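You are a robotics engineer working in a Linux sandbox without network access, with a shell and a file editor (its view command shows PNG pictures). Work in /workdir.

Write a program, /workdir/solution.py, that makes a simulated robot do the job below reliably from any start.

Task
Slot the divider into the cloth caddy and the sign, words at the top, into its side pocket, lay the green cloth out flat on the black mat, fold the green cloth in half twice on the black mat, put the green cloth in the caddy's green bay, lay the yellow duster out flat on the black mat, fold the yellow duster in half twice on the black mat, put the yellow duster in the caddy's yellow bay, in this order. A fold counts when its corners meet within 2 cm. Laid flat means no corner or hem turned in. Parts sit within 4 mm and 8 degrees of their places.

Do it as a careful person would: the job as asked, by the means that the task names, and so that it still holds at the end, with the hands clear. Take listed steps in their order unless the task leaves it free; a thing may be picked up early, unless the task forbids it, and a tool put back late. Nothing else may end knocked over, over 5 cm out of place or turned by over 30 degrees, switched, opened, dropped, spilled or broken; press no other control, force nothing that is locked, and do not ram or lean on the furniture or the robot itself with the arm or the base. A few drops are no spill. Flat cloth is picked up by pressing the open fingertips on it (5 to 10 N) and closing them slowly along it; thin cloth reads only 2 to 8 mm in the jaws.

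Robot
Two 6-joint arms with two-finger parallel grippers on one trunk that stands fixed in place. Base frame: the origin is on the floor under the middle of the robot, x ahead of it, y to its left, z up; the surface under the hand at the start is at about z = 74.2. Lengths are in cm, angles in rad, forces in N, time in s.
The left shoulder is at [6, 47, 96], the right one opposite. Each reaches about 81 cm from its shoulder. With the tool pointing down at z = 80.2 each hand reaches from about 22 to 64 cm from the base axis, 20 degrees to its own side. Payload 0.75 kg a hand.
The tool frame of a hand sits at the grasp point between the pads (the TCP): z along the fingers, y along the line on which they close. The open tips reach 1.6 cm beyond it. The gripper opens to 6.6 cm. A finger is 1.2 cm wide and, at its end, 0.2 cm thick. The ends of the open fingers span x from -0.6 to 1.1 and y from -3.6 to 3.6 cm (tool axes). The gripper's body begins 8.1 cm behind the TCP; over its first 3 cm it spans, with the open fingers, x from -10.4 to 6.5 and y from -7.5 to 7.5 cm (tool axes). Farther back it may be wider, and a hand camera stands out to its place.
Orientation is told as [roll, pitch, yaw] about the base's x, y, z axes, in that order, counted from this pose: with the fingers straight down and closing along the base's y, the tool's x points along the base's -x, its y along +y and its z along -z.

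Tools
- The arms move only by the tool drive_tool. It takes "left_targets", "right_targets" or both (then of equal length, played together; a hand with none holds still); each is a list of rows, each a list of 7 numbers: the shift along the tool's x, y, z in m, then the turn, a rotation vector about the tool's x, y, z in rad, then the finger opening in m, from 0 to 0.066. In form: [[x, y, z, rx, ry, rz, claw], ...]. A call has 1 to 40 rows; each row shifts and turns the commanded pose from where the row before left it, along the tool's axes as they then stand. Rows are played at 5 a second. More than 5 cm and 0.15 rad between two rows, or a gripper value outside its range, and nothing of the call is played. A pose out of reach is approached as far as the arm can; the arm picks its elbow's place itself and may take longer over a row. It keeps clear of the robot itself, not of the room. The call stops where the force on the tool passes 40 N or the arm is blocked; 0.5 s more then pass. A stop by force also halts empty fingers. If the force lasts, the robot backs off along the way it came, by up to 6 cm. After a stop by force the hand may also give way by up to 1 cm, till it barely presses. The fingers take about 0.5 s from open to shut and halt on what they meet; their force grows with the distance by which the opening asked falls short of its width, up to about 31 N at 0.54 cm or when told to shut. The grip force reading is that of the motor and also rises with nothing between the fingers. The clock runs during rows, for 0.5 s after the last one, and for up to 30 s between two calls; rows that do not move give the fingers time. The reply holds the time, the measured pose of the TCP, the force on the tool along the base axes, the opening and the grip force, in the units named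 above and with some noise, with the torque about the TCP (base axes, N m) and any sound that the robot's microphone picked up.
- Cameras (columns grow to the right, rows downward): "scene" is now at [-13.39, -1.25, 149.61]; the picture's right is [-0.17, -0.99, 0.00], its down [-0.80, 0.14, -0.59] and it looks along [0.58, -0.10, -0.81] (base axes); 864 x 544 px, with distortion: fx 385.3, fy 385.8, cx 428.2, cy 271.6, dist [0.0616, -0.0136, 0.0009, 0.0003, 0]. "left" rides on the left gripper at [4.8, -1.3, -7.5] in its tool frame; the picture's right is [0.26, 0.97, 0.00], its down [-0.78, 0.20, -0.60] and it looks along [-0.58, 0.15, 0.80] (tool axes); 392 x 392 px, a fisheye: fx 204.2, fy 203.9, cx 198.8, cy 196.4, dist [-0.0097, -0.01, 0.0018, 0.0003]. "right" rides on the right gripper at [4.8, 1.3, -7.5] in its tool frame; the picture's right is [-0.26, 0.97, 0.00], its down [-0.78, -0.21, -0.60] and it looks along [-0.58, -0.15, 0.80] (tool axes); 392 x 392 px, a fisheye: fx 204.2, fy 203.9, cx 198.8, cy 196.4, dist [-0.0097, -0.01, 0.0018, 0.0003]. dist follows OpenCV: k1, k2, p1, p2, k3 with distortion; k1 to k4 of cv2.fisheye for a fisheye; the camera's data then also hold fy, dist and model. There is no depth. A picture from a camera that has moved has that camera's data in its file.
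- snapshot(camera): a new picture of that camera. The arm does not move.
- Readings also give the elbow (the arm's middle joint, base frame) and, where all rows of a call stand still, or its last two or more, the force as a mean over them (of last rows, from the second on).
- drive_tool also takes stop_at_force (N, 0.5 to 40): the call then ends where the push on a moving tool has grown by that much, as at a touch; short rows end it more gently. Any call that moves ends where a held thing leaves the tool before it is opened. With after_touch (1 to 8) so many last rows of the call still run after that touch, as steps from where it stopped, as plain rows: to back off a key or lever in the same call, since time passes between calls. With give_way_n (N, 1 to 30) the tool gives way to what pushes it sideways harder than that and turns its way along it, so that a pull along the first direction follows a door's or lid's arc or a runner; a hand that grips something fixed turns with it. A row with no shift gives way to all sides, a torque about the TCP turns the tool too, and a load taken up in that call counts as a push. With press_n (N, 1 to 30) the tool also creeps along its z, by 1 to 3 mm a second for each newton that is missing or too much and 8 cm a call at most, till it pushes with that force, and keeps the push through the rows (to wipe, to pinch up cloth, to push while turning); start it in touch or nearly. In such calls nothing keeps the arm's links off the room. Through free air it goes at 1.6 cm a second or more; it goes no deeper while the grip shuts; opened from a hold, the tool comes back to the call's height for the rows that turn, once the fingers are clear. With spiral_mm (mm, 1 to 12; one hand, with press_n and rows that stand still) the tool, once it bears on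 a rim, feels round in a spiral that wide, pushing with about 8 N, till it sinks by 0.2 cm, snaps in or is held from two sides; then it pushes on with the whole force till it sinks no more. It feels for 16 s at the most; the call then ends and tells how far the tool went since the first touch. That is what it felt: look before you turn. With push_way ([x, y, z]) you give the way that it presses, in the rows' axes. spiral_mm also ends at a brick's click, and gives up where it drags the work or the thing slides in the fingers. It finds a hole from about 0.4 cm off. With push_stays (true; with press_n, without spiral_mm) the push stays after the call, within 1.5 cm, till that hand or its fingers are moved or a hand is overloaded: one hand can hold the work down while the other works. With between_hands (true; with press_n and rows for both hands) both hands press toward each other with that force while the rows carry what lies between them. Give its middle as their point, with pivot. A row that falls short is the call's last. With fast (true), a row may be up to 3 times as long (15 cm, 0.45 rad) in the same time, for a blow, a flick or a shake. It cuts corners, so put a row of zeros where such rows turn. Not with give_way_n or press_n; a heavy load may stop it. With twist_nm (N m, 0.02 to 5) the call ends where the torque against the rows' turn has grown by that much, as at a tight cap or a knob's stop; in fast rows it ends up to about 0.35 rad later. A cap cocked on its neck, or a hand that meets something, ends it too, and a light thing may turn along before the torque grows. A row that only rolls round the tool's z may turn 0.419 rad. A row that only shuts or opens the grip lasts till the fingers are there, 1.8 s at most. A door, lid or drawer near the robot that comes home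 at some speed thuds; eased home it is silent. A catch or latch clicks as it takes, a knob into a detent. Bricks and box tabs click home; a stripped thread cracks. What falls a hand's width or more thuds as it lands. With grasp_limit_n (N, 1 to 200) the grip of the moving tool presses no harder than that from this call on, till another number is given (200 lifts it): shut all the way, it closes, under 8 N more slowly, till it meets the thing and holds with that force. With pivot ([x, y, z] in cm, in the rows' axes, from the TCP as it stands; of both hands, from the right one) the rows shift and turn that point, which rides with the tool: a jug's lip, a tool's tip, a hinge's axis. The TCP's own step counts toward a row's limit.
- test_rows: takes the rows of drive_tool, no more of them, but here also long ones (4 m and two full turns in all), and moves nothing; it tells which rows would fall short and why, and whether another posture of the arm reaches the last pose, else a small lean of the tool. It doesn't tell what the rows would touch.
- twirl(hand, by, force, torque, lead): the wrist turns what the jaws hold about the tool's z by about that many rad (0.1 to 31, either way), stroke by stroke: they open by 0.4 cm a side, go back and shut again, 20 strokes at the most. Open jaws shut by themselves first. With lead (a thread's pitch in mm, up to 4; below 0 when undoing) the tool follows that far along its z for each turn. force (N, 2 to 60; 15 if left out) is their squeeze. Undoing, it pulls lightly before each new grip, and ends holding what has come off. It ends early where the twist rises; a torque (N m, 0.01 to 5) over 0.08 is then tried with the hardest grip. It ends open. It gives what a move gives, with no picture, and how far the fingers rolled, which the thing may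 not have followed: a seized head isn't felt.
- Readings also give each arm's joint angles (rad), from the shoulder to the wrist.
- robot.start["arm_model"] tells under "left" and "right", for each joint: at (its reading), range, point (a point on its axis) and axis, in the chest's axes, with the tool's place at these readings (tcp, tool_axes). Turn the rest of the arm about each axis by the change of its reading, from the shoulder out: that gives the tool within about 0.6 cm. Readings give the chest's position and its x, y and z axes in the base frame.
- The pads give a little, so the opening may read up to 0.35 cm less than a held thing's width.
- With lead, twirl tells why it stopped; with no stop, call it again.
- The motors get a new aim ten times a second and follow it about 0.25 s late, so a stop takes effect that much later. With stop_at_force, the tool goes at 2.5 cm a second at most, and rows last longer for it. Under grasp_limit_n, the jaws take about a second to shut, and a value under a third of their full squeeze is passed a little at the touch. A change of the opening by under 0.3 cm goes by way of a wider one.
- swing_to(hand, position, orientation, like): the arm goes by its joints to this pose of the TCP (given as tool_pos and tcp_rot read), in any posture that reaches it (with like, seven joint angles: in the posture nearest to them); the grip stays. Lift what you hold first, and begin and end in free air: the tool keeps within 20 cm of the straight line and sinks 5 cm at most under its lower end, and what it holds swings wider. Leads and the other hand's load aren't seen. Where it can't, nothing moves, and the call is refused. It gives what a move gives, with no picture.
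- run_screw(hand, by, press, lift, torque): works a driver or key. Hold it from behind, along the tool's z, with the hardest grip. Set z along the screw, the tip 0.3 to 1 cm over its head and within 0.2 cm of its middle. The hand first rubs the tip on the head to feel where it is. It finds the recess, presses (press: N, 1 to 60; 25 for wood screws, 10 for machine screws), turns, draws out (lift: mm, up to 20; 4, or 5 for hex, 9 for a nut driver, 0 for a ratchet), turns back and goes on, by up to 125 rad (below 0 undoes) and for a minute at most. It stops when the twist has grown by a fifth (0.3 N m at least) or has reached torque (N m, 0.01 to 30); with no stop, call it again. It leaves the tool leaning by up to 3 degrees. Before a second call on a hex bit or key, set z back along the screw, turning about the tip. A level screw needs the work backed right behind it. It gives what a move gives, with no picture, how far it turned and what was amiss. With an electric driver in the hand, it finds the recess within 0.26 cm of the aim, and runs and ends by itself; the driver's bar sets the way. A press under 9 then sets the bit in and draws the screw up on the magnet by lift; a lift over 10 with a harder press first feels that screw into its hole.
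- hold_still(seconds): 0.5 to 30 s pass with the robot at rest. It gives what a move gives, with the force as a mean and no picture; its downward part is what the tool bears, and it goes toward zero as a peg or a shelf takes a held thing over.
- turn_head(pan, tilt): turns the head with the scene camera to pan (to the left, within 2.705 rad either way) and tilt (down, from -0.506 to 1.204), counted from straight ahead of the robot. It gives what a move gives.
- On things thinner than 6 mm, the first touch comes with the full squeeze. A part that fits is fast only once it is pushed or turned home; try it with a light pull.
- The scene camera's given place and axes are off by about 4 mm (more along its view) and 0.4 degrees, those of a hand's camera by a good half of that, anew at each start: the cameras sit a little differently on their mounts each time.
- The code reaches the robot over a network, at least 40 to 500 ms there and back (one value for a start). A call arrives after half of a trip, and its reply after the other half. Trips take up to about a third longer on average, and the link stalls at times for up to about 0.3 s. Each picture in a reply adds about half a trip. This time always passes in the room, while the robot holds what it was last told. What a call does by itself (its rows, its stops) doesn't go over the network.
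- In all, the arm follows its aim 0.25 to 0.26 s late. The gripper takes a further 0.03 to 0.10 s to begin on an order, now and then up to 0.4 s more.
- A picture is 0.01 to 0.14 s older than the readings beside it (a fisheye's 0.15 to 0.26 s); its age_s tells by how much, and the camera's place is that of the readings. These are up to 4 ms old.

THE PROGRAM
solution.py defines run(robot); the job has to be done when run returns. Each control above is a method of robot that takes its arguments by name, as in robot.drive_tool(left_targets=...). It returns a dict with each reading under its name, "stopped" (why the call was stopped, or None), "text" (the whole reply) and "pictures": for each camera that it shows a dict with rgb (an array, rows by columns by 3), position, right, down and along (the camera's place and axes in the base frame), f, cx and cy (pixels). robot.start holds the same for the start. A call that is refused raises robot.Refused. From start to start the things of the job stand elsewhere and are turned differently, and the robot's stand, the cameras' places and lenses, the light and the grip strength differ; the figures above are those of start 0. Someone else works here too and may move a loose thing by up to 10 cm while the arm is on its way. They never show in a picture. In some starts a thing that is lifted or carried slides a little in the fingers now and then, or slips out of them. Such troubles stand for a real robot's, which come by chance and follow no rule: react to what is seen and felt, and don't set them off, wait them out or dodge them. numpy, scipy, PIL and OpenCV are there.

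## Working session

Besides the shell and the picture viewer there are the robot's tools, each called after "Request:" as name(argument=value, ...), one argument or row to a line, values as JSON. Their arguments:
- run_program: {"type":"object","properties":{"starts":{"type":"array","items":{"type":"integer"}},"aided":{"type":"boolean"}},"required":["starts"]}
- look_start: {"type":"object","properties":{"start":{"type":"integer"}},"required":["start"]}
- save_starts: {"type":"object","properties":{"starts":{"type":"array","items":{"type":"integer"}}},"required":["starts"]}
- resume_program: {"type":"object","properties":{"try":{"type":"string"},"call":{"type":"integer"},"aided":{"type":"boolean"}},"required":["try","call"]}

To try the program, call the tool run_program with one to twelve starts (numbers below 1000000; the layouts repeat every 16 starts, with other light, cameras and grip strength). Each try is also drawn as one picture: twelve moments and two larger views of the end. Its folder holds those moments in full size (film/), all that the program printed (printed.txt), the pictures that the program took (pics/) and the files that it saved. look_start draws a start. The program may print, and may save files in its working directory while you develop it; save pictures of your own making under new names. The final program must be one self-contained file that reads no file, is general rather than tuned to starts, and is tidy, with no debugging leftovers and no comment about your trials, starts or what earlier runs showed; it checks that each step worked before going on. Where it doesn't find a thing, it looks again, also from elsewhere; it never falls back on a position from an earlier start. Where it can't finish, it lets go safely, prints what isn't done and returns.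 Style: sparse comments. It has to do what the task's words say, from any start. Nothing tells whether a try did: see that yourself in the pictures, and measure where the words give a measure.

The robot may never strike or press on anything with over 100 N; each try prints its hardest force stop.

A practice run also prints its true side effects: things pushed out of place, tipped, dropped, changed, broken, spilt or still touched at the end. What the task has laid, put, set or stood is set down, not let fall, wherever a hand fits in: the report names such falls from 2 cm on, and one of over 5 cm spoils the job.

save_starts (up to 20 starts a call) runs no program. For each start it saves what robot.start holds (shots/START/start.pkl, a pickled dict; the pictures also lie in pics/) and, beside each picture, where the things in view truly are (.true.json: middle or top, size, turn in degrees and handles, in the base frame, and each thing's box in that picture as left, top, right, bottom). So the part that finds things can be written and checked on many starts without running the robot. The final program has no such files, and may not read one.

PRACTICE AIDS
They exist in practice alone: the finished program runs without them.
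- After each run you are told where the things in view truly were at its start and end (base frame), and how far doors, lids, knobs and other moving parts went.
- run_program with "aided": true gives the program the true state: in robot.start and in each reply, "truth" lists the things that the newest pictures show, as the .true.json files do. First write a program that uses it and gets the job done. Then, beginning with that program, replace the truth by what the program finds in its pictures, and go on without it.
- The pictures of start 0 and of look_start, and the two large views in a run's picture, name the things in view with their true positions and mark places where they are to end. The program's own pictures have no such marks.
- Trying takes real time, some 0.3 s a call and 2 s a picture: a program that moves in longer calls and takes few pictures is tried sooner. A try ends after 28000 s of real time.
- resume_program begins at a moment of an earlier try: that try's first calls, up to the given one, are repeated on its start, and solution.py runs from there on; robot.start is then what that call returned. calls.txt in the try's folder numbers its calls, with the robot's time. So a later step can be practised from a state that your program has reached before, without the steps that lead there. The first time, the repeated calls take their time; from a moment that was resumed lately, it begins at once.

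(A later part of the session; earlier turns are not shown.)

View /workdir/v/a.png

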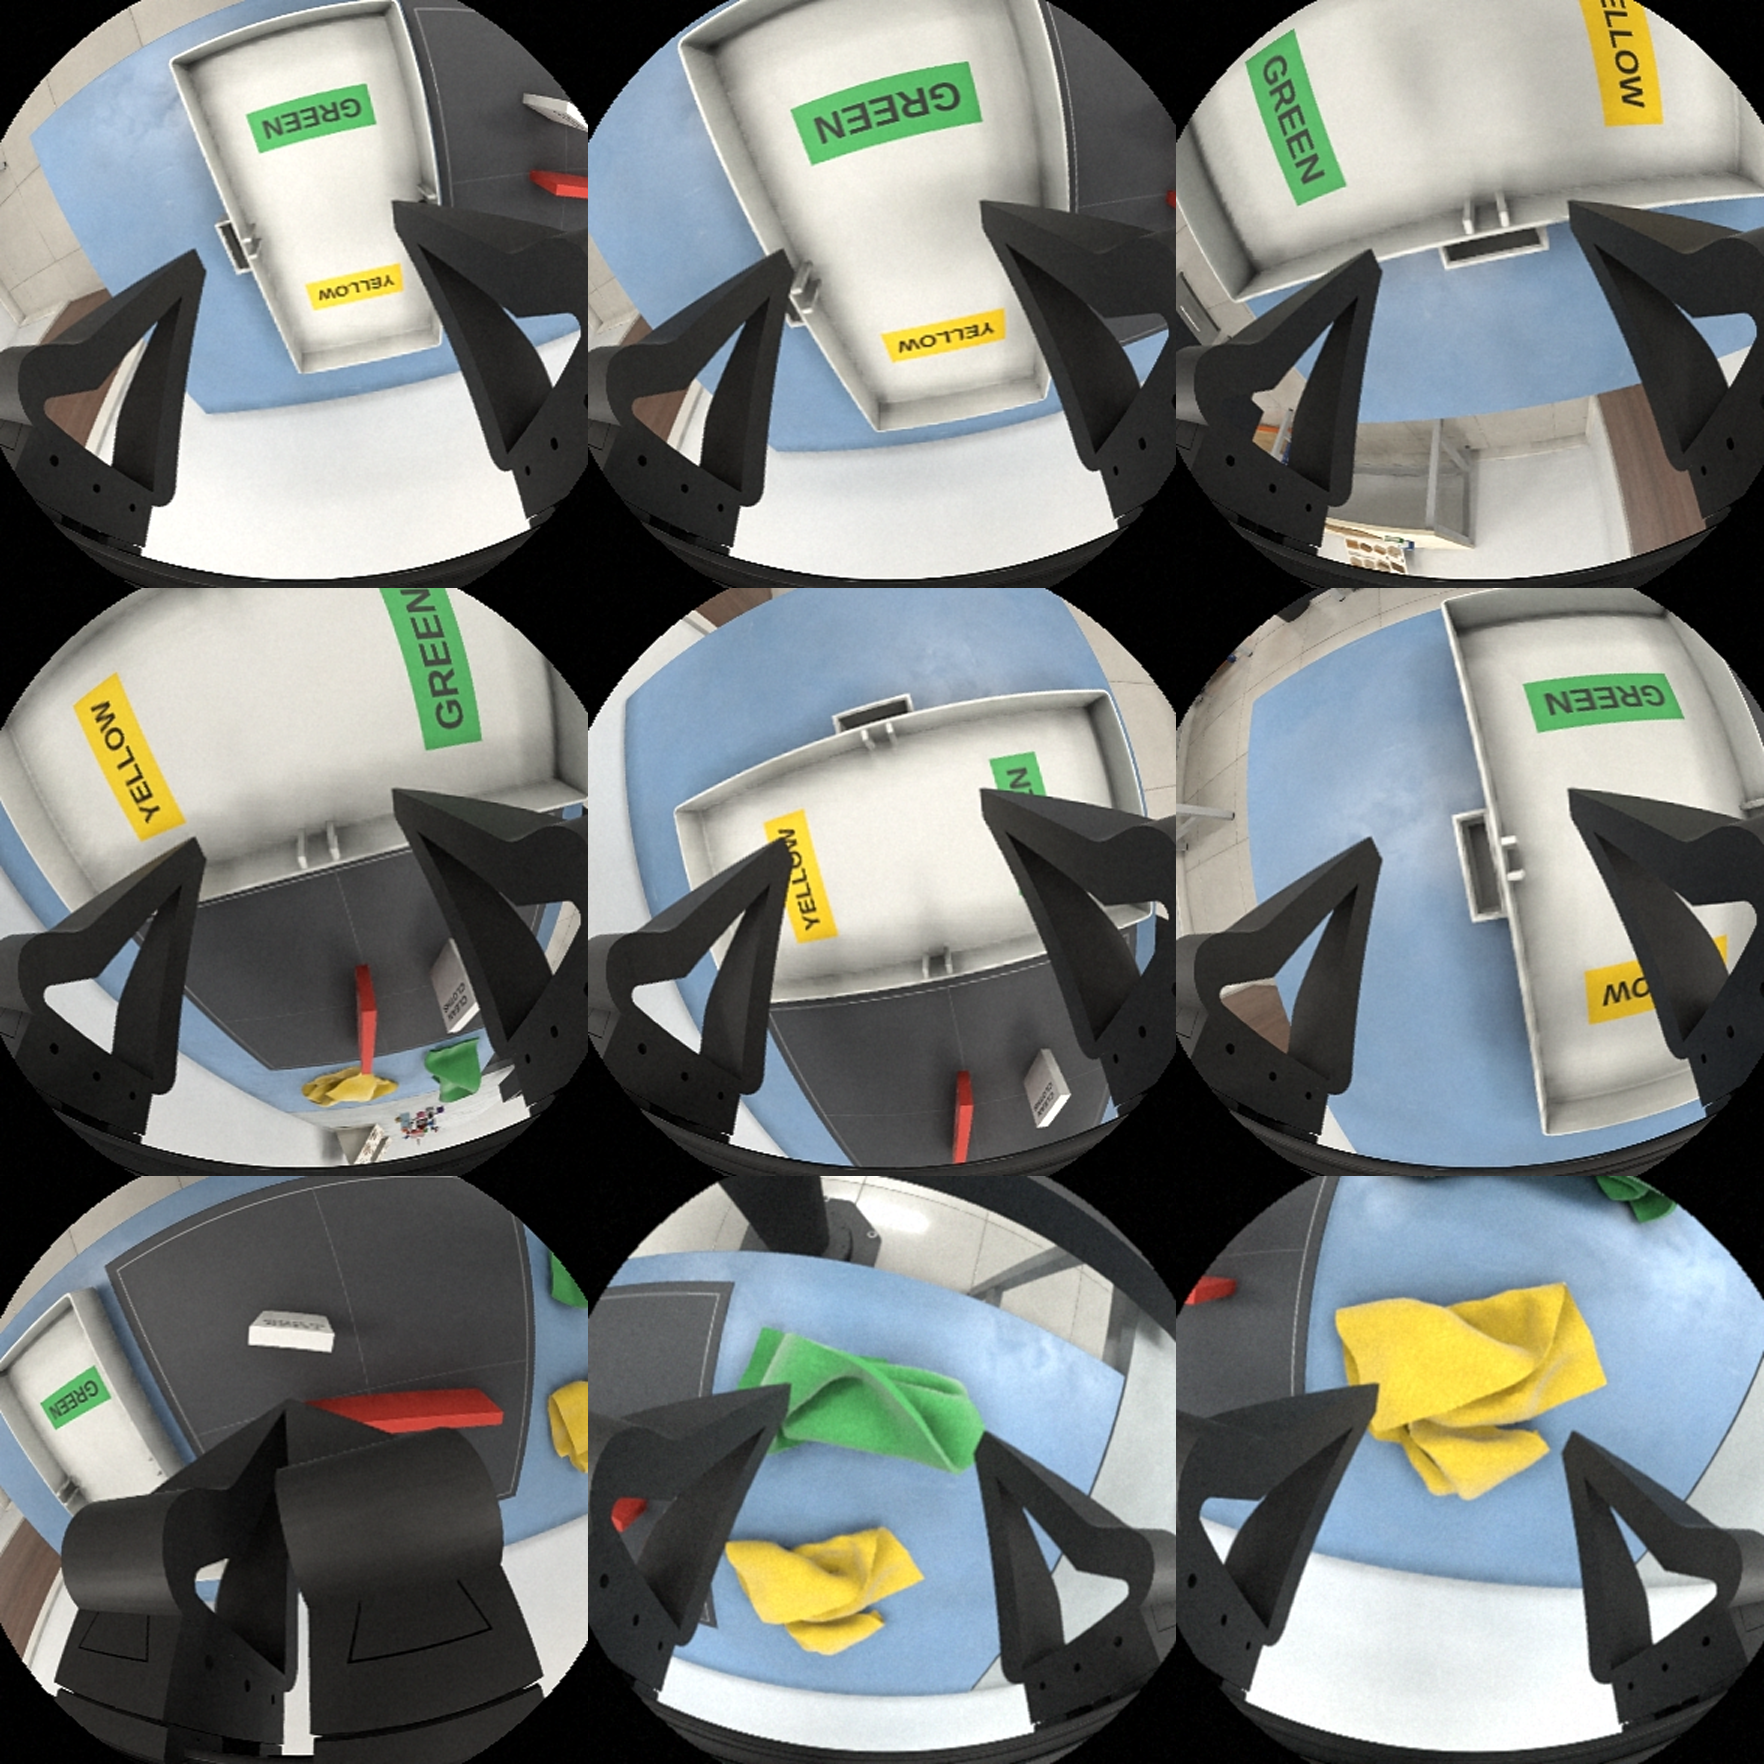

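View /workdir/runs/003_start0/film.png

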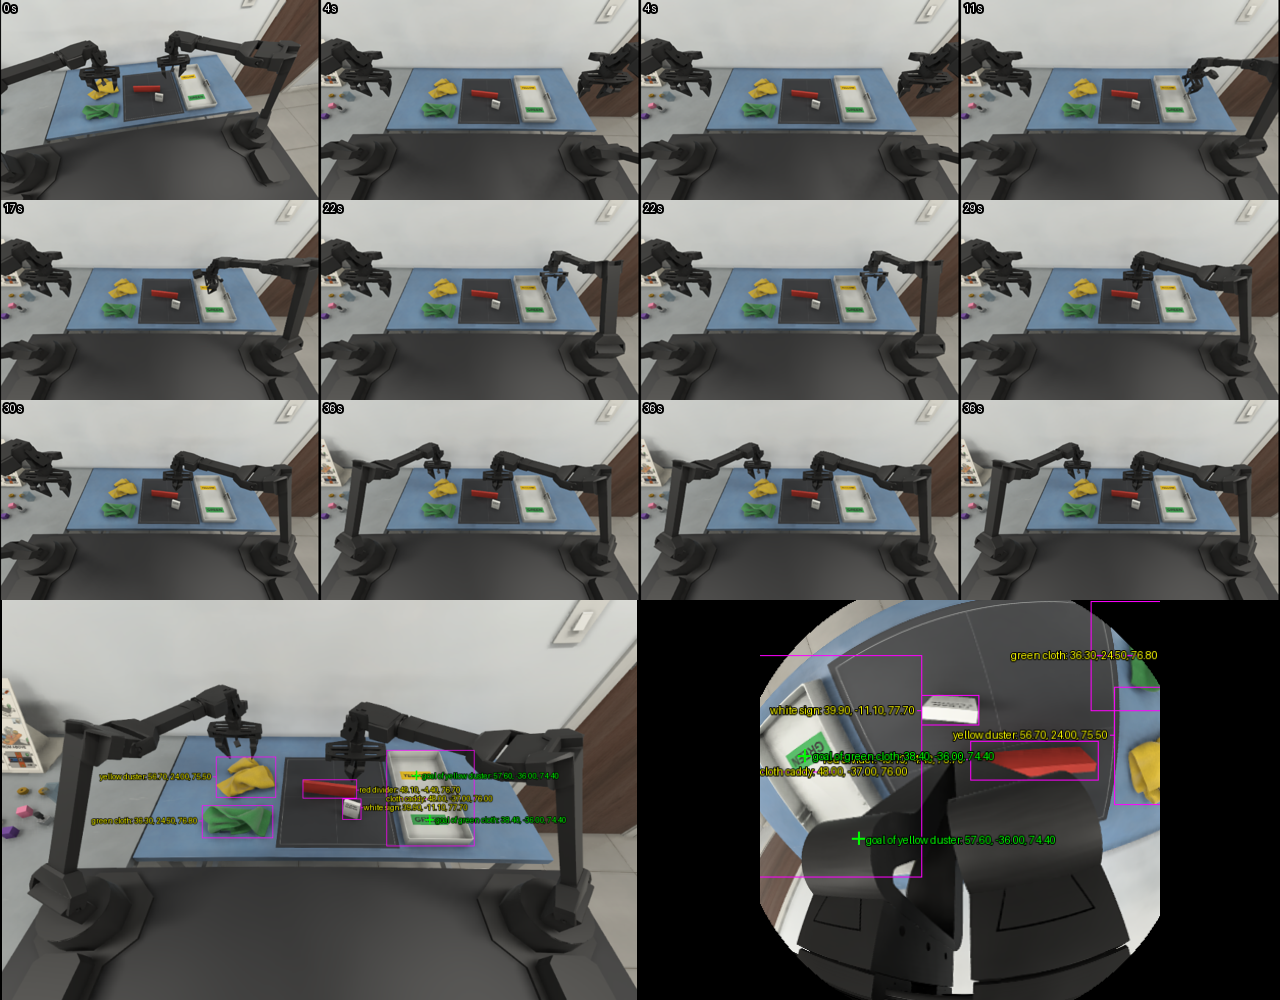

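```bash
cd /workdir; mkdir -p src dev; cat > src/a_geom.py <<'EOF'
import cv2
import numpy as np
from scipy import ndimage as ndi
from scipy.optimize import least_squares
from scipy.spatial.transform import Rotation

UP = np.array([0.0, 0.0, 1.0])
POINT_DOWN = np.diag([-1.0, 1.0, -1.0])


def unit(v):
    v = np.asarray(v, float)
    return v / np.maximum(np.linalg.norm(v, axis=-1, keepdims=True), 1e-9)


def norm(v):
    return float(np.linalg.norm(v))


def turn(vector):
    return cv2.Rodrigues(np.asarray(vector, float))[0]


def turn_of(matrix):
    return Rotation.from_matrix(matrix).as_rotvec()


def wrap(angle, period=2 * np.pi):
    return (angle + period / 2) % period - period / 2


def at(xy, z):
    xy = np.asarray(xy, float)[..., :2]
    return np.concatenate([xy, np.broadcast_to(z, xy.shape[:-1])[..., None]], -1)


def heading(angle):
    return np.array([np.cos(angle), np.sin(angle)])


def angle_of(v):
    return float(np.arctan2(v[1], v[0]))


def left_of(v):
    return np.array([-v[1], v[0]])


class View:
    """A picture with its camera model."""

    def __init__(self, picture):
        self.rgb = np.asarray(picture["rgb"])
        self.pos = np.array(picture["position"], float)
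        u, _, vt = np.linalg.svd(np.array([picture[k] for k in ("right", "down", "along")], float).T)
        self.axes = u @ vt
        self.focal = np.array([picture["f"], picture.get("fy", picture["f"])], float)
        self.centre = np.array([picture["cx"], picture["cy"]], float)
        self.dist = np.array(picture["dist"], float)
        self.fisheye = picture["model"] == "fisheye"

    def project(self, points, pos=None, axes=None):
        p = (np.asarray(points, float) - (self.pos if pos is None else pos)) @ (self.axes if axes is None else axes)
        k = self.dist
        if self.fisheye:
            r = np.maximum(np.hypot(p[..., 0], p[..., 1]), 1e-9)
            t = np.arctan2(r, p[..., 2])
            s = np.minimum(t * t, 3.0)
            xy = p[..., :2] * (t * (1 + s * (k[0] + s * (k[1] + s * (k[2] + s * k[3])))) / r)[..., None]
        else:
            x, y = np.moveaxis(p[..., :2] / np.maximum(p[..., 2:], 1e-3), -1, 0)
            s = np.minimum(x * x + y * y, 3.0)
            g = 1 + s * (k[0] + s * (k[1] + s * k[4]))
            xy = np.stack([x * g + 2 * k[2] * x * y + k[3] * (s + 2 * x * x),
                           y * g + k[2] * (s + 2 * y * y) + 2 * k[3] * x * y], -1)
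        return xy * self.focal + self.centre

    def rays(self, pixels):
        pixels = np.asarray(pixels, float)
        xy = (pixels.reshape(-1, 2) - self.centre) / self.focal
        k = self.dist
        if self.fisheye:
            r = np.maximum(np.linalg.norm(xy, axis=1), 1e-9)
            t = r
            for _ in range(5):
                s = t * t
                t = r / (1 + s * (k[0] + s * (k[1] + s * (k[2] + s * k[3]))))
            d = np.c_[xy * (np.sin(t) / r)[:, None], np.cos(t)]
        else:
            d = unit(at(cv2.undistortPoints(xy[:, None], np.eye(3), k)[:, 0], 1.0))
        return (d @ self.axes.T).reshape(pixels.shape[:-1] + (3,))

    def on_plane(self, pixels, z):
        d = self.rays(pixels)
        return self.pos + d * ((z - self.pos[2]) / np.minimum(d[..., 2], -0.02))[..., None]


def sample(image, pixels, outside=0.0):
    pixels = np.asarray(pixels, np.float32)
    grid = pixels if pixels.ndim == 3 else pixels.reshape(-1, 1, 2)
    out = cv2.remap(image, np.ascontiguousarray(grid), None, cv2.INTER_LINEAR,
                    borderMode=cv2.BORDER_CONSTANT, borderValue=(outside,) * 3)
    return out.reshape(pixels.shape[:-1] + image.shape[2:])
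EOF
cat > dev/util.py <<'EOF'
import sys, pickle, json, glob, os
import numpy as np, cv2
np.set_printoptions(precision=2, suppress=True, linewidth=170)
def loadpic(path):
    d=json.load(open(path[:-4]+'.json')); d['rgb']=cv2.imread(path)[:,:,::-1].copy(); return d
def truth(i):
    return {t['name']:t for t in json.load(open(f'/workdir/shots/{i}/pics/000_scene.true.json'))['things']}
def start(i): return pickle.load(open(f'/workdir/shots/{i}/start.pkl','rb'))
def montage(ims,cols,path,scale=1,labels=None):
    ims=[cv2.resize(np.ascontiguousarray(i),None,fx=scale,fy=scale,interpolation=cv2.INTER_CUBIC if scale>1 else cv2.INTER_AREA) for i in ims]
    ims=[np.dstack([i]*3) if i.ndim==2 else i for i in ims]
    h=max(i.shape[0] for i in ims); w=max(i.shape[1] for i in ims)
    rows=(len(ims)+cols-1)//cols
    out=np.zeros((rows*h,cols*w,3),np.uint8)
    for k,i in enumerate(ims):
        y,x=k//cols*h,k%cols*w
        out[y:y+i.shape[0],x:x+i.shape[1]]=i
        if labels: cv2.putText(out,str(labels[k]),(x+3,y+14),0,0.5,(255,0,255),1)
    cv2.imwrite(path,out[:,:,::-1])
EOF
cat > dev/t1.py <<'EOF'
from util import *
exec(open('/workdir/src/a_geom.py').read())
for i in range(16):
    s=start(i); t=truth(i); m=np.array(t['black mat']['top'])
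    v=View(s['pictures']['scene']); im=cv2.blur(v.rgb,(3,3)).astype(np.float32)
    pts={'mat':m+[-14,-8,0],'table':m+[-10,-50,0],'white':m+[-3,-30,0],'glab':m+[-11.8,-30,0],'green':t['green cloth']['centre'],'red':t['red divider']['centre']}
    print(i,v.pos,round(v.focal[0]),s['head pan, tilt'],s['chest position'],' '.join(f"{k}{sample(im,v.project(p)).astype(int)}" for k,p in pts.items()), s['pictures']['left']['f'],s['pictures']['right']['f'], s['pictures']['left']['rgb'].shape[:2], v.rgb.shape[:2])
for i in range(16):
    s=start(i); print(s['left_tool_pos'],s['right_tool_pos'],s['left_tcp_rot'],s['right_tcp_rot'],s['arm_model']['left']['point'][1])
ims=[]
for i in (0,2,8,13):
    v=View(start(i)['pictures']['scene'])
    X,Y=np.meshgrid(np.arange(85,15,-0.2),np.arange(75,-75,-0.2),indexing='ij')
    im=sample(v.rgb,v.project(at(np.stack([X,Y],-1),74.0)))
    for x in range(20,85,10): cv2.line(im,(0,int((85-x)*5)),(20,int((85-x)*5)),(255,0,0))
    for y in range(-70,75,10): cv2.line(im,(int((75-y)*5),0),(int((75-y)*5),20),(255,0,0))
    ims.append(im)
montage(ims,2,'/workdir/v/a.png')
EOF
cd dev; python3 t1.py
```

```text
0 [-13.39  -1.25 149.61] 385 [-0.169, 0.939] [-0.01, 0.0, 96.01] mat[62 62 63] table[117 141 165] white[209 206 196] glab[211 209 198] green[52 93 56] red[127  37  29] 204.2 204.2 (392, 392) (544, 864)
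1 [-13.42  -0.25 149.47] 438 [-0.035, 0.958] [-0.02, -0.0, 96.01] mat[70 67 68] table[128 148 170] white[225 216 204] glab[219 216 200] green[ 59 106  59] red[142  40  32] 204.2 204.2 (392, 392) (544, 864)
2 [-13.36  -0.16 149.52] 359 [-0.023, 0.951] [0.0, 0.0, 96.0] mat[55 62 72] table[ 94 126 165] white[175 190 202] glab[172 187 198] green[ 59 132  82] red[117  38  35] 204.2 204.2 (392, 392) (544, 864)
3 [-12.71   1.55 150.68] 433 [0.192, 0.801] [-0.0, -0.0, 96.0] mat[50 53 55] table[ 98 124 149] white[178 181 176] glab[173 184 173] green[58 93 63] red[113  32  27] 204.2 204.2 (392, 392) (544, 864)
4 [-14.12   0.28 148.7 ] 386 [0.042, 1.07] [0.02, -0.0, 96.01] mat[81 79 79] table[151 174 201] white[250 243 234] glab[251 245 238] green[ 83 134  84] red[156  47  38] 204.2 204.2 (392, 392) (544, 864)
5 [-12.59  -0.38 150.65] 356 [-0.047, 0.805] [-0.0, -0.01, 96.01] mat[58 63 73] table[107 143 186] white[199 213 226] glab[199 215 227] green[ 67 148  91] red[94 29 28] 204.2 204.2 (392, 392) (544, 864)
6 [-13.33   1.3  149.72] 352 [0.175, 0.925] [0.0, 0.02, 96.02] mat[58 63 67] table[109 142 175] white[197 209 209] glab[198 212 211] green[ 83 144  98] red[126  39  34] 204.2 204.2 (392, 392) (544, 864)
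7 [-13.56  -0.16 149.3 ] 340 [-0.021, 0.983] [0.01, -0.01, 95.99] mat[63 69 76] table[119 155 193] white[214 225 232] glab[209 222 226] green[ 85 148 103] red[133  43  38] 204.2 204.2 (392, 392) (544, 864)
8 [-13.68  -0.3  149.17] 389 [-0.042, 1.0] [-0.0, -0.01, 96.0] mat[64 67 71] table[117 150 181] white[209 214 213] glab[152 200 165] green[ 55 121  68] red[139  44  37] 204.2 204.2 (392, 392) (544, 864)
9 [-13.83   1.56 149.2 ] 333 [0.223, 0.997] [-0.01, 0.01, 96.02] mat[53 59 67] table[ 78 101 134] white[176 187 196] glab[161 180 184] green[ 57 109  74] red[111  36  33] 204.2 204.2 (392, 392) (544, 864)
10 [-13.06  -1.45 150.11] 331 [-0.187, 0.874] [0.01, 0.0, 96.0] mat[52 53 55] table[ 96 119 142] white[183 183 177] glab[179 183 176] green[52 96 58] red[96 27 21] 204.2 204.2 (392, 392) (544, 864)
11 [-12.7    1.19 150.58] 317 [0.148, 0.813] [0.01, -0.0, 96.0] mat[49 50 55] table[ 89 110 139] white[165 165 167] glab[168 168 169] green[50 96 59] red[101  29  25] 204.2 204.2 (392, 392) (544, 864)
12 [-12.96  -1.05 150.16] 350 [-0.134, 0.867] [-0.01, -0.0, 96.02] mat[67 68 73] table[121 149 181] white[215 216 215] glab[217 219 218] green[ 74 134  85] red[127  39  33] 204.2 204.2 (392, 392) (544, 864)
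13 [-13.76   1.32 149.21] 320 [0.188, 0.995] [0.01, -0.01, 95.99] mat[60 61 68] table[119 144 182] white[212 211 216] glab[208 208 214] green[ 64 118  77] red[118  35  31] 204.2 204.2 (392, 392) (544, 864)
14 [-13.78   1.6  149.25] 326 [0.229, 0.988] [-0.02, -0.01, 96.01] mat[60 61 63] table[ 89 110 133] white[194 193 187] glab[137 170 138] green[53 98 59] red[132  39  31] 204.2 204.2 (392, 392) (544, 864)
15 [-12.73   0.07 150.41] 436 [0.009, 0.836] [-0.01, 0.0, 96.01] mat[69 68 70] table[122 146 171] white[225 219 211] glab[225 221 212] green[ 60 101  63] red[139  41  33] 204.2 204.2 (392, 392) (544, 864)
[32.2, 14.59, 99.82] [37.84, -17.53, 97.95] [0.017, 0.014, -0.002] [-0.014, 0.016, 0.003] [6.0, 47.0, 0.0]
[26.68, 11.3, 106.2] [30.96, -16.98, 106.48] [0.019, 0.01, -0.004] [-0.014, 0.012, 0.005] [6.0, 47.0, 0.0]
[36.04, 21.25, 105.93] [37.3, -65.42, 105.16] [0.014, 0.014, -0.003] [0.014, 0.024, -0.002] [6.0, 47.0, 0.0]
[33.69, 24.78, 105.51] [33.95, -9.27, 100.15] [0.012, 0.017, 0.0] [-0.018, 0.012, 0.005] [6.0, 47.0, 0.0]
[33.49, 11.33, 103.45] [31.52, -15.98, 102.59] [0.018, 0.014, -0.003] [-0.016, 0.012, 0.005] [6.0, 47.0, 0.0]
[37.1, 19.16, 101.32] [37.16, -19.04, 101.6] [0.014, 0.016, -0.003] [-0.014, 0.015, 0.005] [6.0, 47.0, 0.0]
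[38.85, 15.14, 97.89] [32.82, -12.82, 99.75] [0.016, 0.016, -0.003] [-0.016, 0.014, 0.005] [6.0, 47.0, 0.0]
[31.82, 15.56, 103.95] [37.91, -17.36, 99.85] [0.017, 0.014, -0.003] [-0.014, 0.017, 0.005] [6.0, 47.0, 0.0]
[30.36, 18.36, 106.8] [33.63, -10.4, 102.42] [0.016, 0.012, 0.0] [-0.019, 0.016, 0.007] [6.0, 47.0, 0.0]
[32.6, 13.78, 105.2] [32.48, -71.63, 99.26] [0.016, 0.014, -0.002] [0.018, 0.02, -0.003] [6.0, 47.0, 0.0]
[37.95, 17.38, 99.53] [26.67, -11.14, 106.68] [0.014, 0.016, -0.002] [-0.017, 0.011, 0.005] [6.0, 47.0, 0.0]
[32.18, 14.68, 106.39] [33.44, -11.17, 101.63] [0.015, 0.014, -0.004] [-0.016, 0.014, 0.005] [6.0, 47.0, 0.0]
[31.38, 16.34, 106.31] [32.02, -14.92, 102.33] [0.014, 0.014, -0.003] [-0.016, 0.01, 0.006] [6.0, 47.0, 0.0]
[39.27, 31.28, 106.59] [34.38, -7.55, 100.68] [0.008, 0.017, 0.0] [-0.019, 0.016, 0.005] [6.0, 47.0, 0.0]
[43.3, 23.23, 97.99] [33.02, -71.23, 104.14] [0.014, 0.019, -0.004] [0.017, 0.019, -0.002] [6.0, 47.0, 0.0]
[35.92, 21.44, 102.95] [28.27, -5.67, 106.02] [0.013, 0.016, -0.002] [-0.021, 0.012, 0.007] [6.0, 47.0, 0.0]
```

View /workdir/v/a.png

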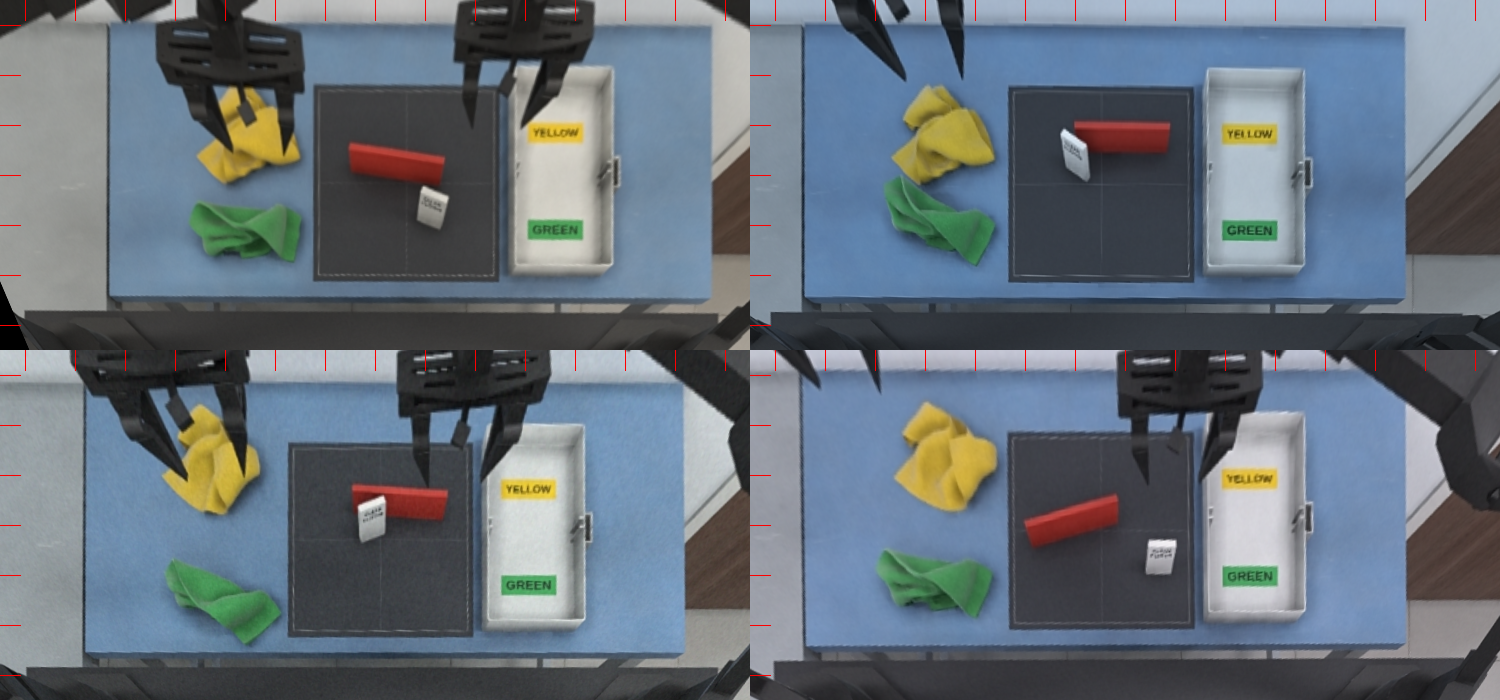

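```bash
cd /workdir; cat > dev/t2.py <<'EOF'
from util import *
exec(open('/workdir/src/a_geom.py').read())
P='/workdir/runs/003_start0/pics/'
ims=[]
for f,c in (('010_right',(300+20,150)),('013_right',(213,170)),('018_right',(215,185)),('015_right',(190,90))):
    im=loadpic(P+f+'.png')['rgb']
    if f=='010_right': c=(212,152)
    ims.append(im[c[1]-45:c[1]+45,c[0]-50:c[0]+50])
montage(ims,2,'/workdir/v/a.png',6)
EOF
cd dev; python3 t2.py
```

```text
(no output)
```

View /workdir/v/a.png

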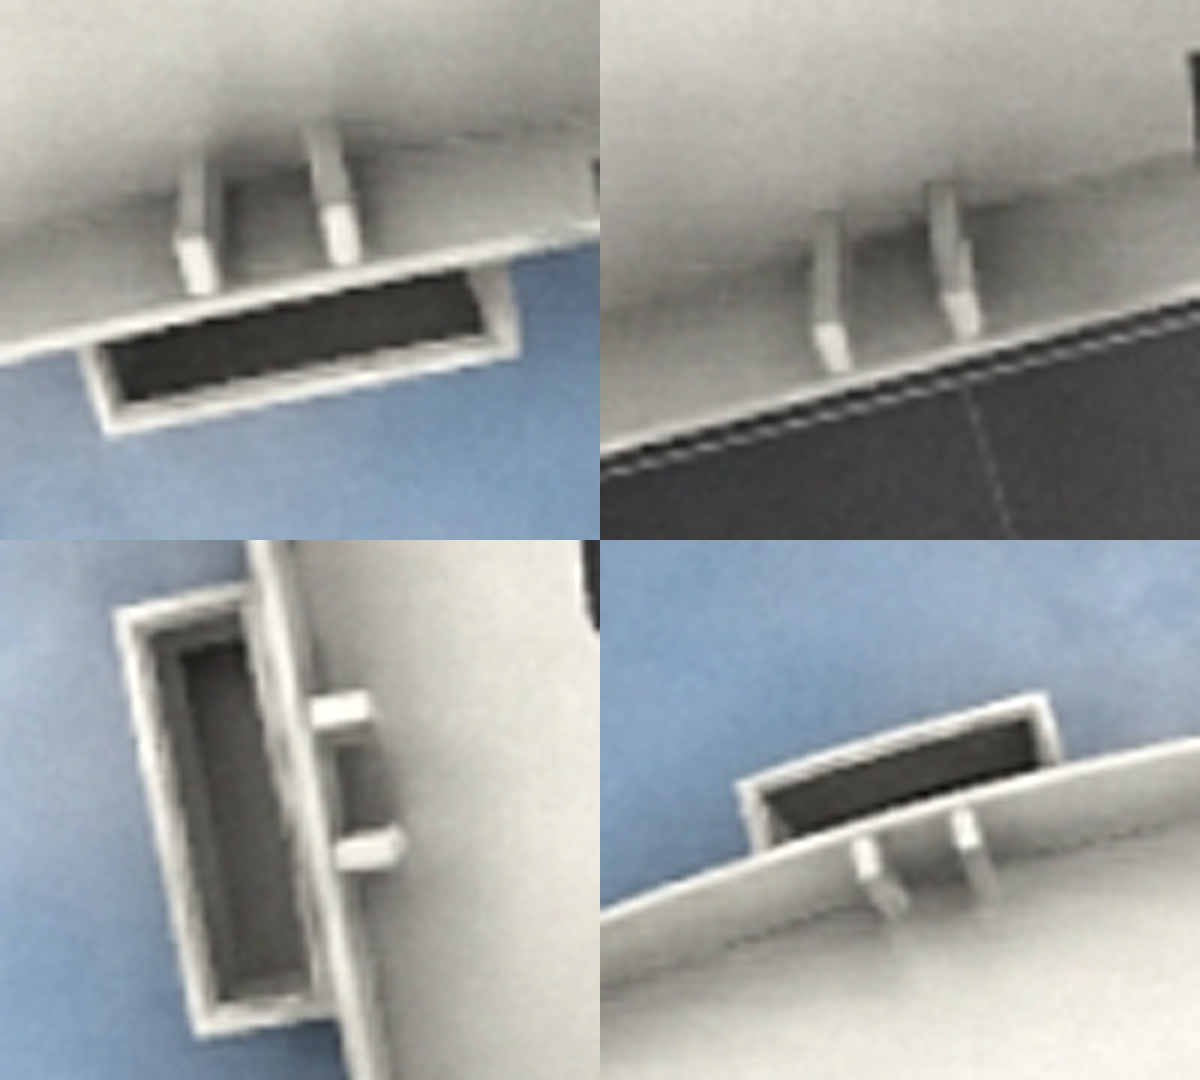

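```bash
cd /workdir; cat > src/b_edges.py <<'EOF'


TABLE, DARK, WHITE, GREEN, YELLOW, RED = (1 << k for k in range(6))
ANY = 255
TABLE_COLOUR = np.array([117.0, 143.0, 175.0])


def table_colour(rgb):
    r, g, b = np.moveaxis(cv2.blur(rgb, (5, 5))[::3, ::3].astype(float) + 1, -1, 0)
    blue, share = np.log(b / r), (g - r) / np.maximum(b - r, 1)
    likely = (blue > 0.2) & (blue < 0.8) & (share > 0.25) & (share < 0.75) & (g > 75) & (b < 252)
    if likely.sum() < 400:
        return None
    likely &= blue > np.percentile(blue[likely], 85) - 0.12
    return np.array([np.median(c[likely]) for c in (r, g, b)])


def classify(rgb, table):
    """Bit mask of colour classes, after balancing the picture on the table's blue."""
    smooth = cv2.GaussianBlur(rgb.astype(np.float32), (0, 0), 0.6) * (TABLE_COLOUR / table).astype(np.float32)
    r, g, b = np.moveaxis(np.log(smooth + 6), -1, 0)
    light = smooth.mean(-1)
    green = (g - r > 0.2) & (g - b > 0.13)
    yellow = (r - b > 0.42) & (g - b > 0.33) & (r - g > -0.06) & (r - g < 0.42) & (light > 30)
    red = (r - g > 0.5) & (r - b > 0.5) & (light > 25)
    blue = (b - r > 0.22) & (b > g) & (light > 70)
    plain = ~(green | yellow | red | blue)
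    out = np.zeros(light.shape, np.uint8)
    for bit, where in ((TABLE, blue), (GREEN, green), (YELLOW, yellow), (RED, red),
                       (DARK, plain & (light <= 100)), (WHITE, plain & (light > 100))):
        out[where] = bit
    return out


class Edges:
    """Points along model edges, with the colour classes expected on their two sides."""

    FIELDS = ("points", "along", "outward", "inner", "outer", "weight")

    def __init__(self, *parts):
        for field in self.FIELDS:
            setattr(self, field, np.concatenate([getattr(p, field) for p in parts]) if parts else None)

    @staticmethod
    def line(a, b, outward, inner, outer, step=1.0, weight=1.0):
        a, b = np.asarray(a, float), np.asarray(b, float)
        n = max(2, int(norm(b - a) / step))
        e = Edges()
        e.points = a + np.linspace(0, 1, n + 2)[1:-1, None] * (b - a)
        e.along, e.outward = np.tile(unit(b - a), (n, 1)), np.tile(unit(outward), (n, 1))
        e.inner, e.outer, e.weight = np.full(n, inner, np.uint8), np.full(n, outer, np.uint8), np.full(n, weight)
        return e

    @staticmethod
    def rectangle(centre, size, inner, outer, step=1.0, weight=1.0):
        half = np.array([size[0], size[1], 0]) / 2
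        parts = []
        for axis in (0, 1):
            side, out = np.eye(3)[1 - axis] * half, np.eye(3)[axis]
            for sign in (-1, 1):
                middle = np.asarray(centre) + sign * out * half
                parts.append(Edges.line(middle - side, middle + side, sign * out, inner, outer, step, weight))
        return Edges(*parts)

    @staticmethod
    def silhouette(centre, size, eye, inner, outer, step=1.0, weight=1.0, foot=1.0):
        """Outline of a box as seen from eye; foot weighs its bottom edges."""
        half, parts, e = np.asarray(size) / 2, [], np.eye(3)
        eye = np.asarray(eye) - centre
        for i, j, k in ((0, 1, 2), (0, 2, 1), (1, 2, 0)):
            for si in (-1, 1):
                for sj in (-1, 1):
                    if (si * eye[i] > half[i]) != (sj * eye[j] > half[j]):
                        middle = centre + si * half[i] * e[i] + sj * half[j] * e[j]
                        parts.append(Edges.line(middle - half[k] * e[k], middle + half[k] * e[k], middle - centre, inner,
                                                outer, step, weight * (foot if j == 2 and sj < 0 else 1.0)))
        return Edges(*parts)

    def moved(self, pos, axes):
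        e = Edges(self)
        e.points, e.along, e.outward = self.points @ axes.T + pos, self.along @ axes.T, self.outward @ axes.T
        return e


def find_edges(view, edges, project, reach):
    """Searches across each model edge; gives the pixels found, the edge normals and which were found."""
    pixels = project(edges.points)
    along = unit(project(edges.points + 0.05 * edges.along) - pixels)
    normal = np.stack([-along[:, 1], along[:, 0]], 1)
    normal *= np.where(((project(edges.points + 0.05 * edges.outward) - pixels) * normal).sum(1) < 0, -1, 1)[:, None]
    offsets = np.arange(-reach - 3, reach + 4)
    grid = (pixels[:, None] + offsets[:, None] * normal[:, None]).astype(np.float32)
    classes = cv2.remap(view.classes, grid, None, cv2.INTER_NEAREST, borderMode=cv2.BORDER_CONSTANT)
    inner, outer = (classes & edges.inner[:, None]) > 0, (classes & edges.outer[:, None]) > 0
    n = 2 * reach + 1
    score = sum(inner[:, k:k + n].astype(float) for k in (0, 1, 2)) + sum(outer[:, k:k + n] for k in (4, 5, 6))
    score = np.where(inner[:, 1:1 + n] & outer[:, 5:5 + n], score, 0) - np.abs(offsets[3:-3]) / (reach + 1.0)
    rough = pixels + offsets[3:-3][score.argmax(1)][:, None] * normal
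    fine = np.arange(-2.5, 2.6, 0.5)
    colour = view.rgb.astype(np.float32)
    for _ in range(2):
        grid = rough[:, None] + fine[:, None] * normal[:, None]
        profile = sum(sample(colour, grid + k * along[:, None]) for k in (-1, 0, 1)) / 3
        a, b = profile[:, :2].mean(1), profile[:, -2:].mean(1)
        contrast = np.maximum(((a - b) ** 2).sum(1), 1e-6)
        share = np.clip(((profile - b[:, None]) * (a - b)[:, None]).sum(2) / contrast[:, None], 0, 1)
        rough = rough + ((share - 0.5).sum(1) * 0.5)[:, None] * normal
    return rough, normal, (score.max(1) >= 4) & (contrast > 25 ** 2)


def fit_edges(view, model, projector, x, spread, reaches):
    """Fits parameters x so that model(x), drawn by projector(x), lies on the picture's edges."""
    x, prior, spread = np.array(x, float), np.array(x, float), np.asarray(spread, float)
    for reach in reaches:
        edges = model(x)
        pixels, normal, found = find_edges(view, edges, projector(x), reach)
        points, pixels, normal, weight = edges.points[found], pixels[found], normal[found], edges.weight[found]
        if len(points) < 6:
            return x, 0, np.diag(spread ** 2)

        def misfit(p):
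            return ((projector(p)(points) - pixels) * normal).sum(1)

        for scale in np.maximum(reach * np.array([0.6, 0.35, 0.2, 0.15]), 0.5):
            r = misfit(x)
            jac = np.stack([(misfit(x + 1e-4 * d) - r) / 1e-4 for d in np.eye(len(x))], 1)
            w = weight / (1 + (r / scale) ** 2) ** 2 / (2.0 + 2 * scale) ** 2
            information = jac.T @ (jac * w[:, None]) + np.diag(spread ** -2)
            x = x - np.linalg.solve(information, jac.T @ (w * r) + (x - prior) / spread ** 2)
    return x, int((np.abs(misfit(x)) < 1.2).sum()), np.linalg.inv(information)
EOF
cat > dev/t3.py <<'EOF'
from util import *
exec(open('/workdir/src/a_geom.py').read()); exec(open('/workdir/src/b_edges.py').read())
ims=[]
PAL={0:(255,0,255),TABLE:(80,120,255),DARK:(30,30,30),WHITE:(255,255,255),GREEN:(0,200,0),YELLOW:(255,220,0),RED:(255,0,0)}
def paint(c):
    o=np.zeros(c.shape+(3,),np.uint8)
    for k,v in PAL.items(): o[c==k]=v
    return o
if __name__=='__main__':
  res=[]
  for i in range(16):
    s=start(i); t=truth(i); m=np.array(t['black mat']['top'])
    print(i,[table_colour(s['pictures'][c]['rgb']) for c in('scene','left','right')])
    v=View(s['pictures']['scene']); v.classes=classify(v.rgb,table_colour(v.rgb))
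    if i in (1,5,9): 
        ims.append(paint(v.classes)[70:462,236:628])
        for c in ('left','right'):
            im=s['pictures'][c]['rgb']; ims.append(paint(classify(im,table_colour(im))))
    cad=m+[0.3,-29.5,1.8]
    def model(x):
        return Edges(Edges.rectangle(m,(39,37),DARK,TABLE),Edges.silhouette(cad,(37.6,18.6,4),v.pos,WHITE,TABLE,foot=0.1))
    proj=lambda x:(lambda P:v.project(P,v.pos+x[:3],turn(x[3:])@v.axes))
    x,n,C=fit_edges(v,model,proj,np.zeros(6),[.5]*3+[.007]*3,(8,4,3,2))
    v.pos,v.axes=v.pos+x[:3],turn(x[3:])@v.axes
    row=[]
    for cen,size,a,b in ((m+[4.3,-0.5,-0.2],(54,120),TABLE,WHITE|DARK),(m+[-9.6,-29.5,0.1],(4,10.8),GREEN,WHITE),(m+[9.8,-29.5,0.1],(4,10.8),YELLOW,WHITE)):
        e=Edges.rectangle(cen,size,a,b,0.5)
        px,nn,f=find_edges(v,e,v.project,5)
        P=v.on_plane(px,cen[2])-m
        for ax in (0,1):
            for sg in (-1,1):
                k=f&(e.outward[:,ax]*sg>.5); row.append(np.median(P[k,ax]) if k.sum()>2 else np.nan)
    print('   ',n,x[:3],np.degrees(x[3:]),np.array(row)); res.append(row)
  print(np.nanmedian(res,0))
  montage(ims,3,'/workdir/v/a.png')
EOF
cd dev; python3 t3.py
```

```text
0 [array([111., 136., 159.]), array([150., 182., 214.]), array([141., 167., 193.])]
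    218 [-0.08 -0.16 -0.16] [-0.11  0.16 -0.01] [-23.6   31.87 -60.88  59.56 -11.21  -7.3  -35.02 -24.08   8.    11.85 -35.03 -24.14]
1 [array([120., 140., 163.]), array([115., 138., 161.]), array([126., 155., 185.])]
    180 [0.11 0.03 0.05] [ 0.   -0.05 -0.03] [-23.6   31.98 -60.73  59.38 -11.13  -7.17 -35.05 -24.1    8.07  12.07 -35.   -24.06]
2 [array([ 94., 127., 167.]), array([135., 172., 215.]), array([116., 147., 181.])]
    238 [-0.06 -0.46 -0.07] [-0.43  0.09 -0.21] [-23.52  31.92 -60.94  59.45 -11.18  -7.18 -35.   -24.     8.    11.98 -35.02 -24.06]
3 [array([ 96., 122., 148.]), array([127., 153., 178.]), array([133., 160., 190.])]
    174 [ 0.15  0.19 -0.08] [0.16 0.   0.27] [-23.49  31.73 -60.83  59.75 -11.27  -7.31 -35.03 -24.05   7.96  11.89 -35.02    nan]
4 [array([142., 166., 193.]), array([111., 142., 171.]), array([124., 150., 177.])]
    210 [ 0.09  0.14 -0.31] [0.26 0.26 0.03] [-23.67  32.02 -60.98  59.68 -11.1   -7.12 -35.12 -24.17   8.15  12.07 -35.08 -24.11]
5 [array([100., 135., 178.]), array([146., 180., 225.]), array([133., 169., 214.])]
    224 [ 0.12 -0.31 -0.27] [-0.22  0.21 -0.24] [-23.61  32.08 -61.23  59.67 -11.08  -7.15 -35.2  -24.2    8.22  12.13 -35.15 -24.19]
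6 [array([106., 140., 171.]), array([110., 137., 166.]), array([124., 149., 185.])]
    215 [ 0.17 -0.26 -0.2 ] [-0.14  0.08 -0.17] [-23.63  32.05 -60.86  59.84 -11.16  -7.24 -35.07 -24.11   8.08  11.96 -34.99 -24.15]
7 [array([117., 153., 193.]), array([125., 155., 191.]), array([123., 150., 183.])]
    221 [-0.12 -0.06 -0.01] [-0.04  0.06  0.02] [-23.58  31.84 -60.9   59.48 -11.18  -7.34 -34.98 -24.04   8.04  11.76 -34.96 -24.09]
8 [array([109., 140., 171.]), array([134., 178., 229.]), array([131., 166., 202.])]
    223 [ 0.31 -0.21 -0.03] [-0.11 -0.21 -0.1 ] [-23.66  31.91 -61.    59.6  -11.15  -7.22 -35.09 -24.1    8.04  12.   -35.05 -24.12]
9 [array([ 87., 116., 153.]), array([127., 164., 209.]), array([121., 152., 192.])]
    226 [ 0.18 -0.2   0.02] [-0.11 -0.   -0.15] [-23.62  32.07 -60.97  59.48 -11.18  -7.18 -35.06 -24.02   8.08  12.1  -35.07 -24.07]
10 [array([ 93., 117., 140.]), array([128., 158., 185.]), array([125., 154., 185.])]
    184 [-0.09 -0.01 -0.03] [-0.03  0.1   0.11] [-23.44  31.86 -60.86  59.39 -11.23  -7.26 -35.01 -24.01   7.91  11.92 -35.04 -24.05]
11 [array([ 88., 110., 139.]), array([112., 138., 170.]), array([133., 172., 224.])]
    201 [-0.33 -0.11  0.08] [-0.1   0.25 -0.14] [-22.57  31.87 -60.85  59.32 -11.09  -7.12 -34.95 -23.98   8.12  12.01 -34.95 -23.99]
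12 [array([116., 145., 177.]), array([115. , 143.5, 176. ]), array([127., 153., 182.])]
    193 [-0.11 -0.29 -0.35] [-0.17  0.42 -0.23] [-23.61  32.29 -61.08  59.57 -11.1   -7.17 -35.01 -24.04   8.26  12.17 -35.05 -24.13]
13 [array([113., 140., 176.]), array([126., 154., 191.]), array([127., 161., 206.])]
    220 [-0.28 -0.43 -0.04] [-0.35  0.33 -0.34] [-23.54  31.98 -60.81  59.5  -11.08  -7.13 -34.95 -24.     8.14  12.09 -34.94 -23.96]
14 [array([101., 125., 150.]), array([146., 165., 185.]), array([132., 153., 176.])]
    225 [0.23 0.08 0.1 ] [ 0.05 -0.15  0.04] [-22.7   32.02 -60.69  59.81 -11.2   -7.26 -35.04 -24.12   8.02  11.94 -35.   -24.1 ]
15 [array([120., 146., 172.]), array([150., 175., 203.]), array([141., 162., 185.])]
    204 [ 0.09  0.1  -0.25] [0.15 0.18 0.  ] [-23.61  31.97 -60.86  59.68 -11.13  -7.19 -35.03 -24.09   8.05  12.05 -35.01 -24.07]
[-23.6   31.97 -60.87  59.57 -11.16  -7.18 -35.03 -24.07   8.06  12.01 -35.02 -24.09]
```

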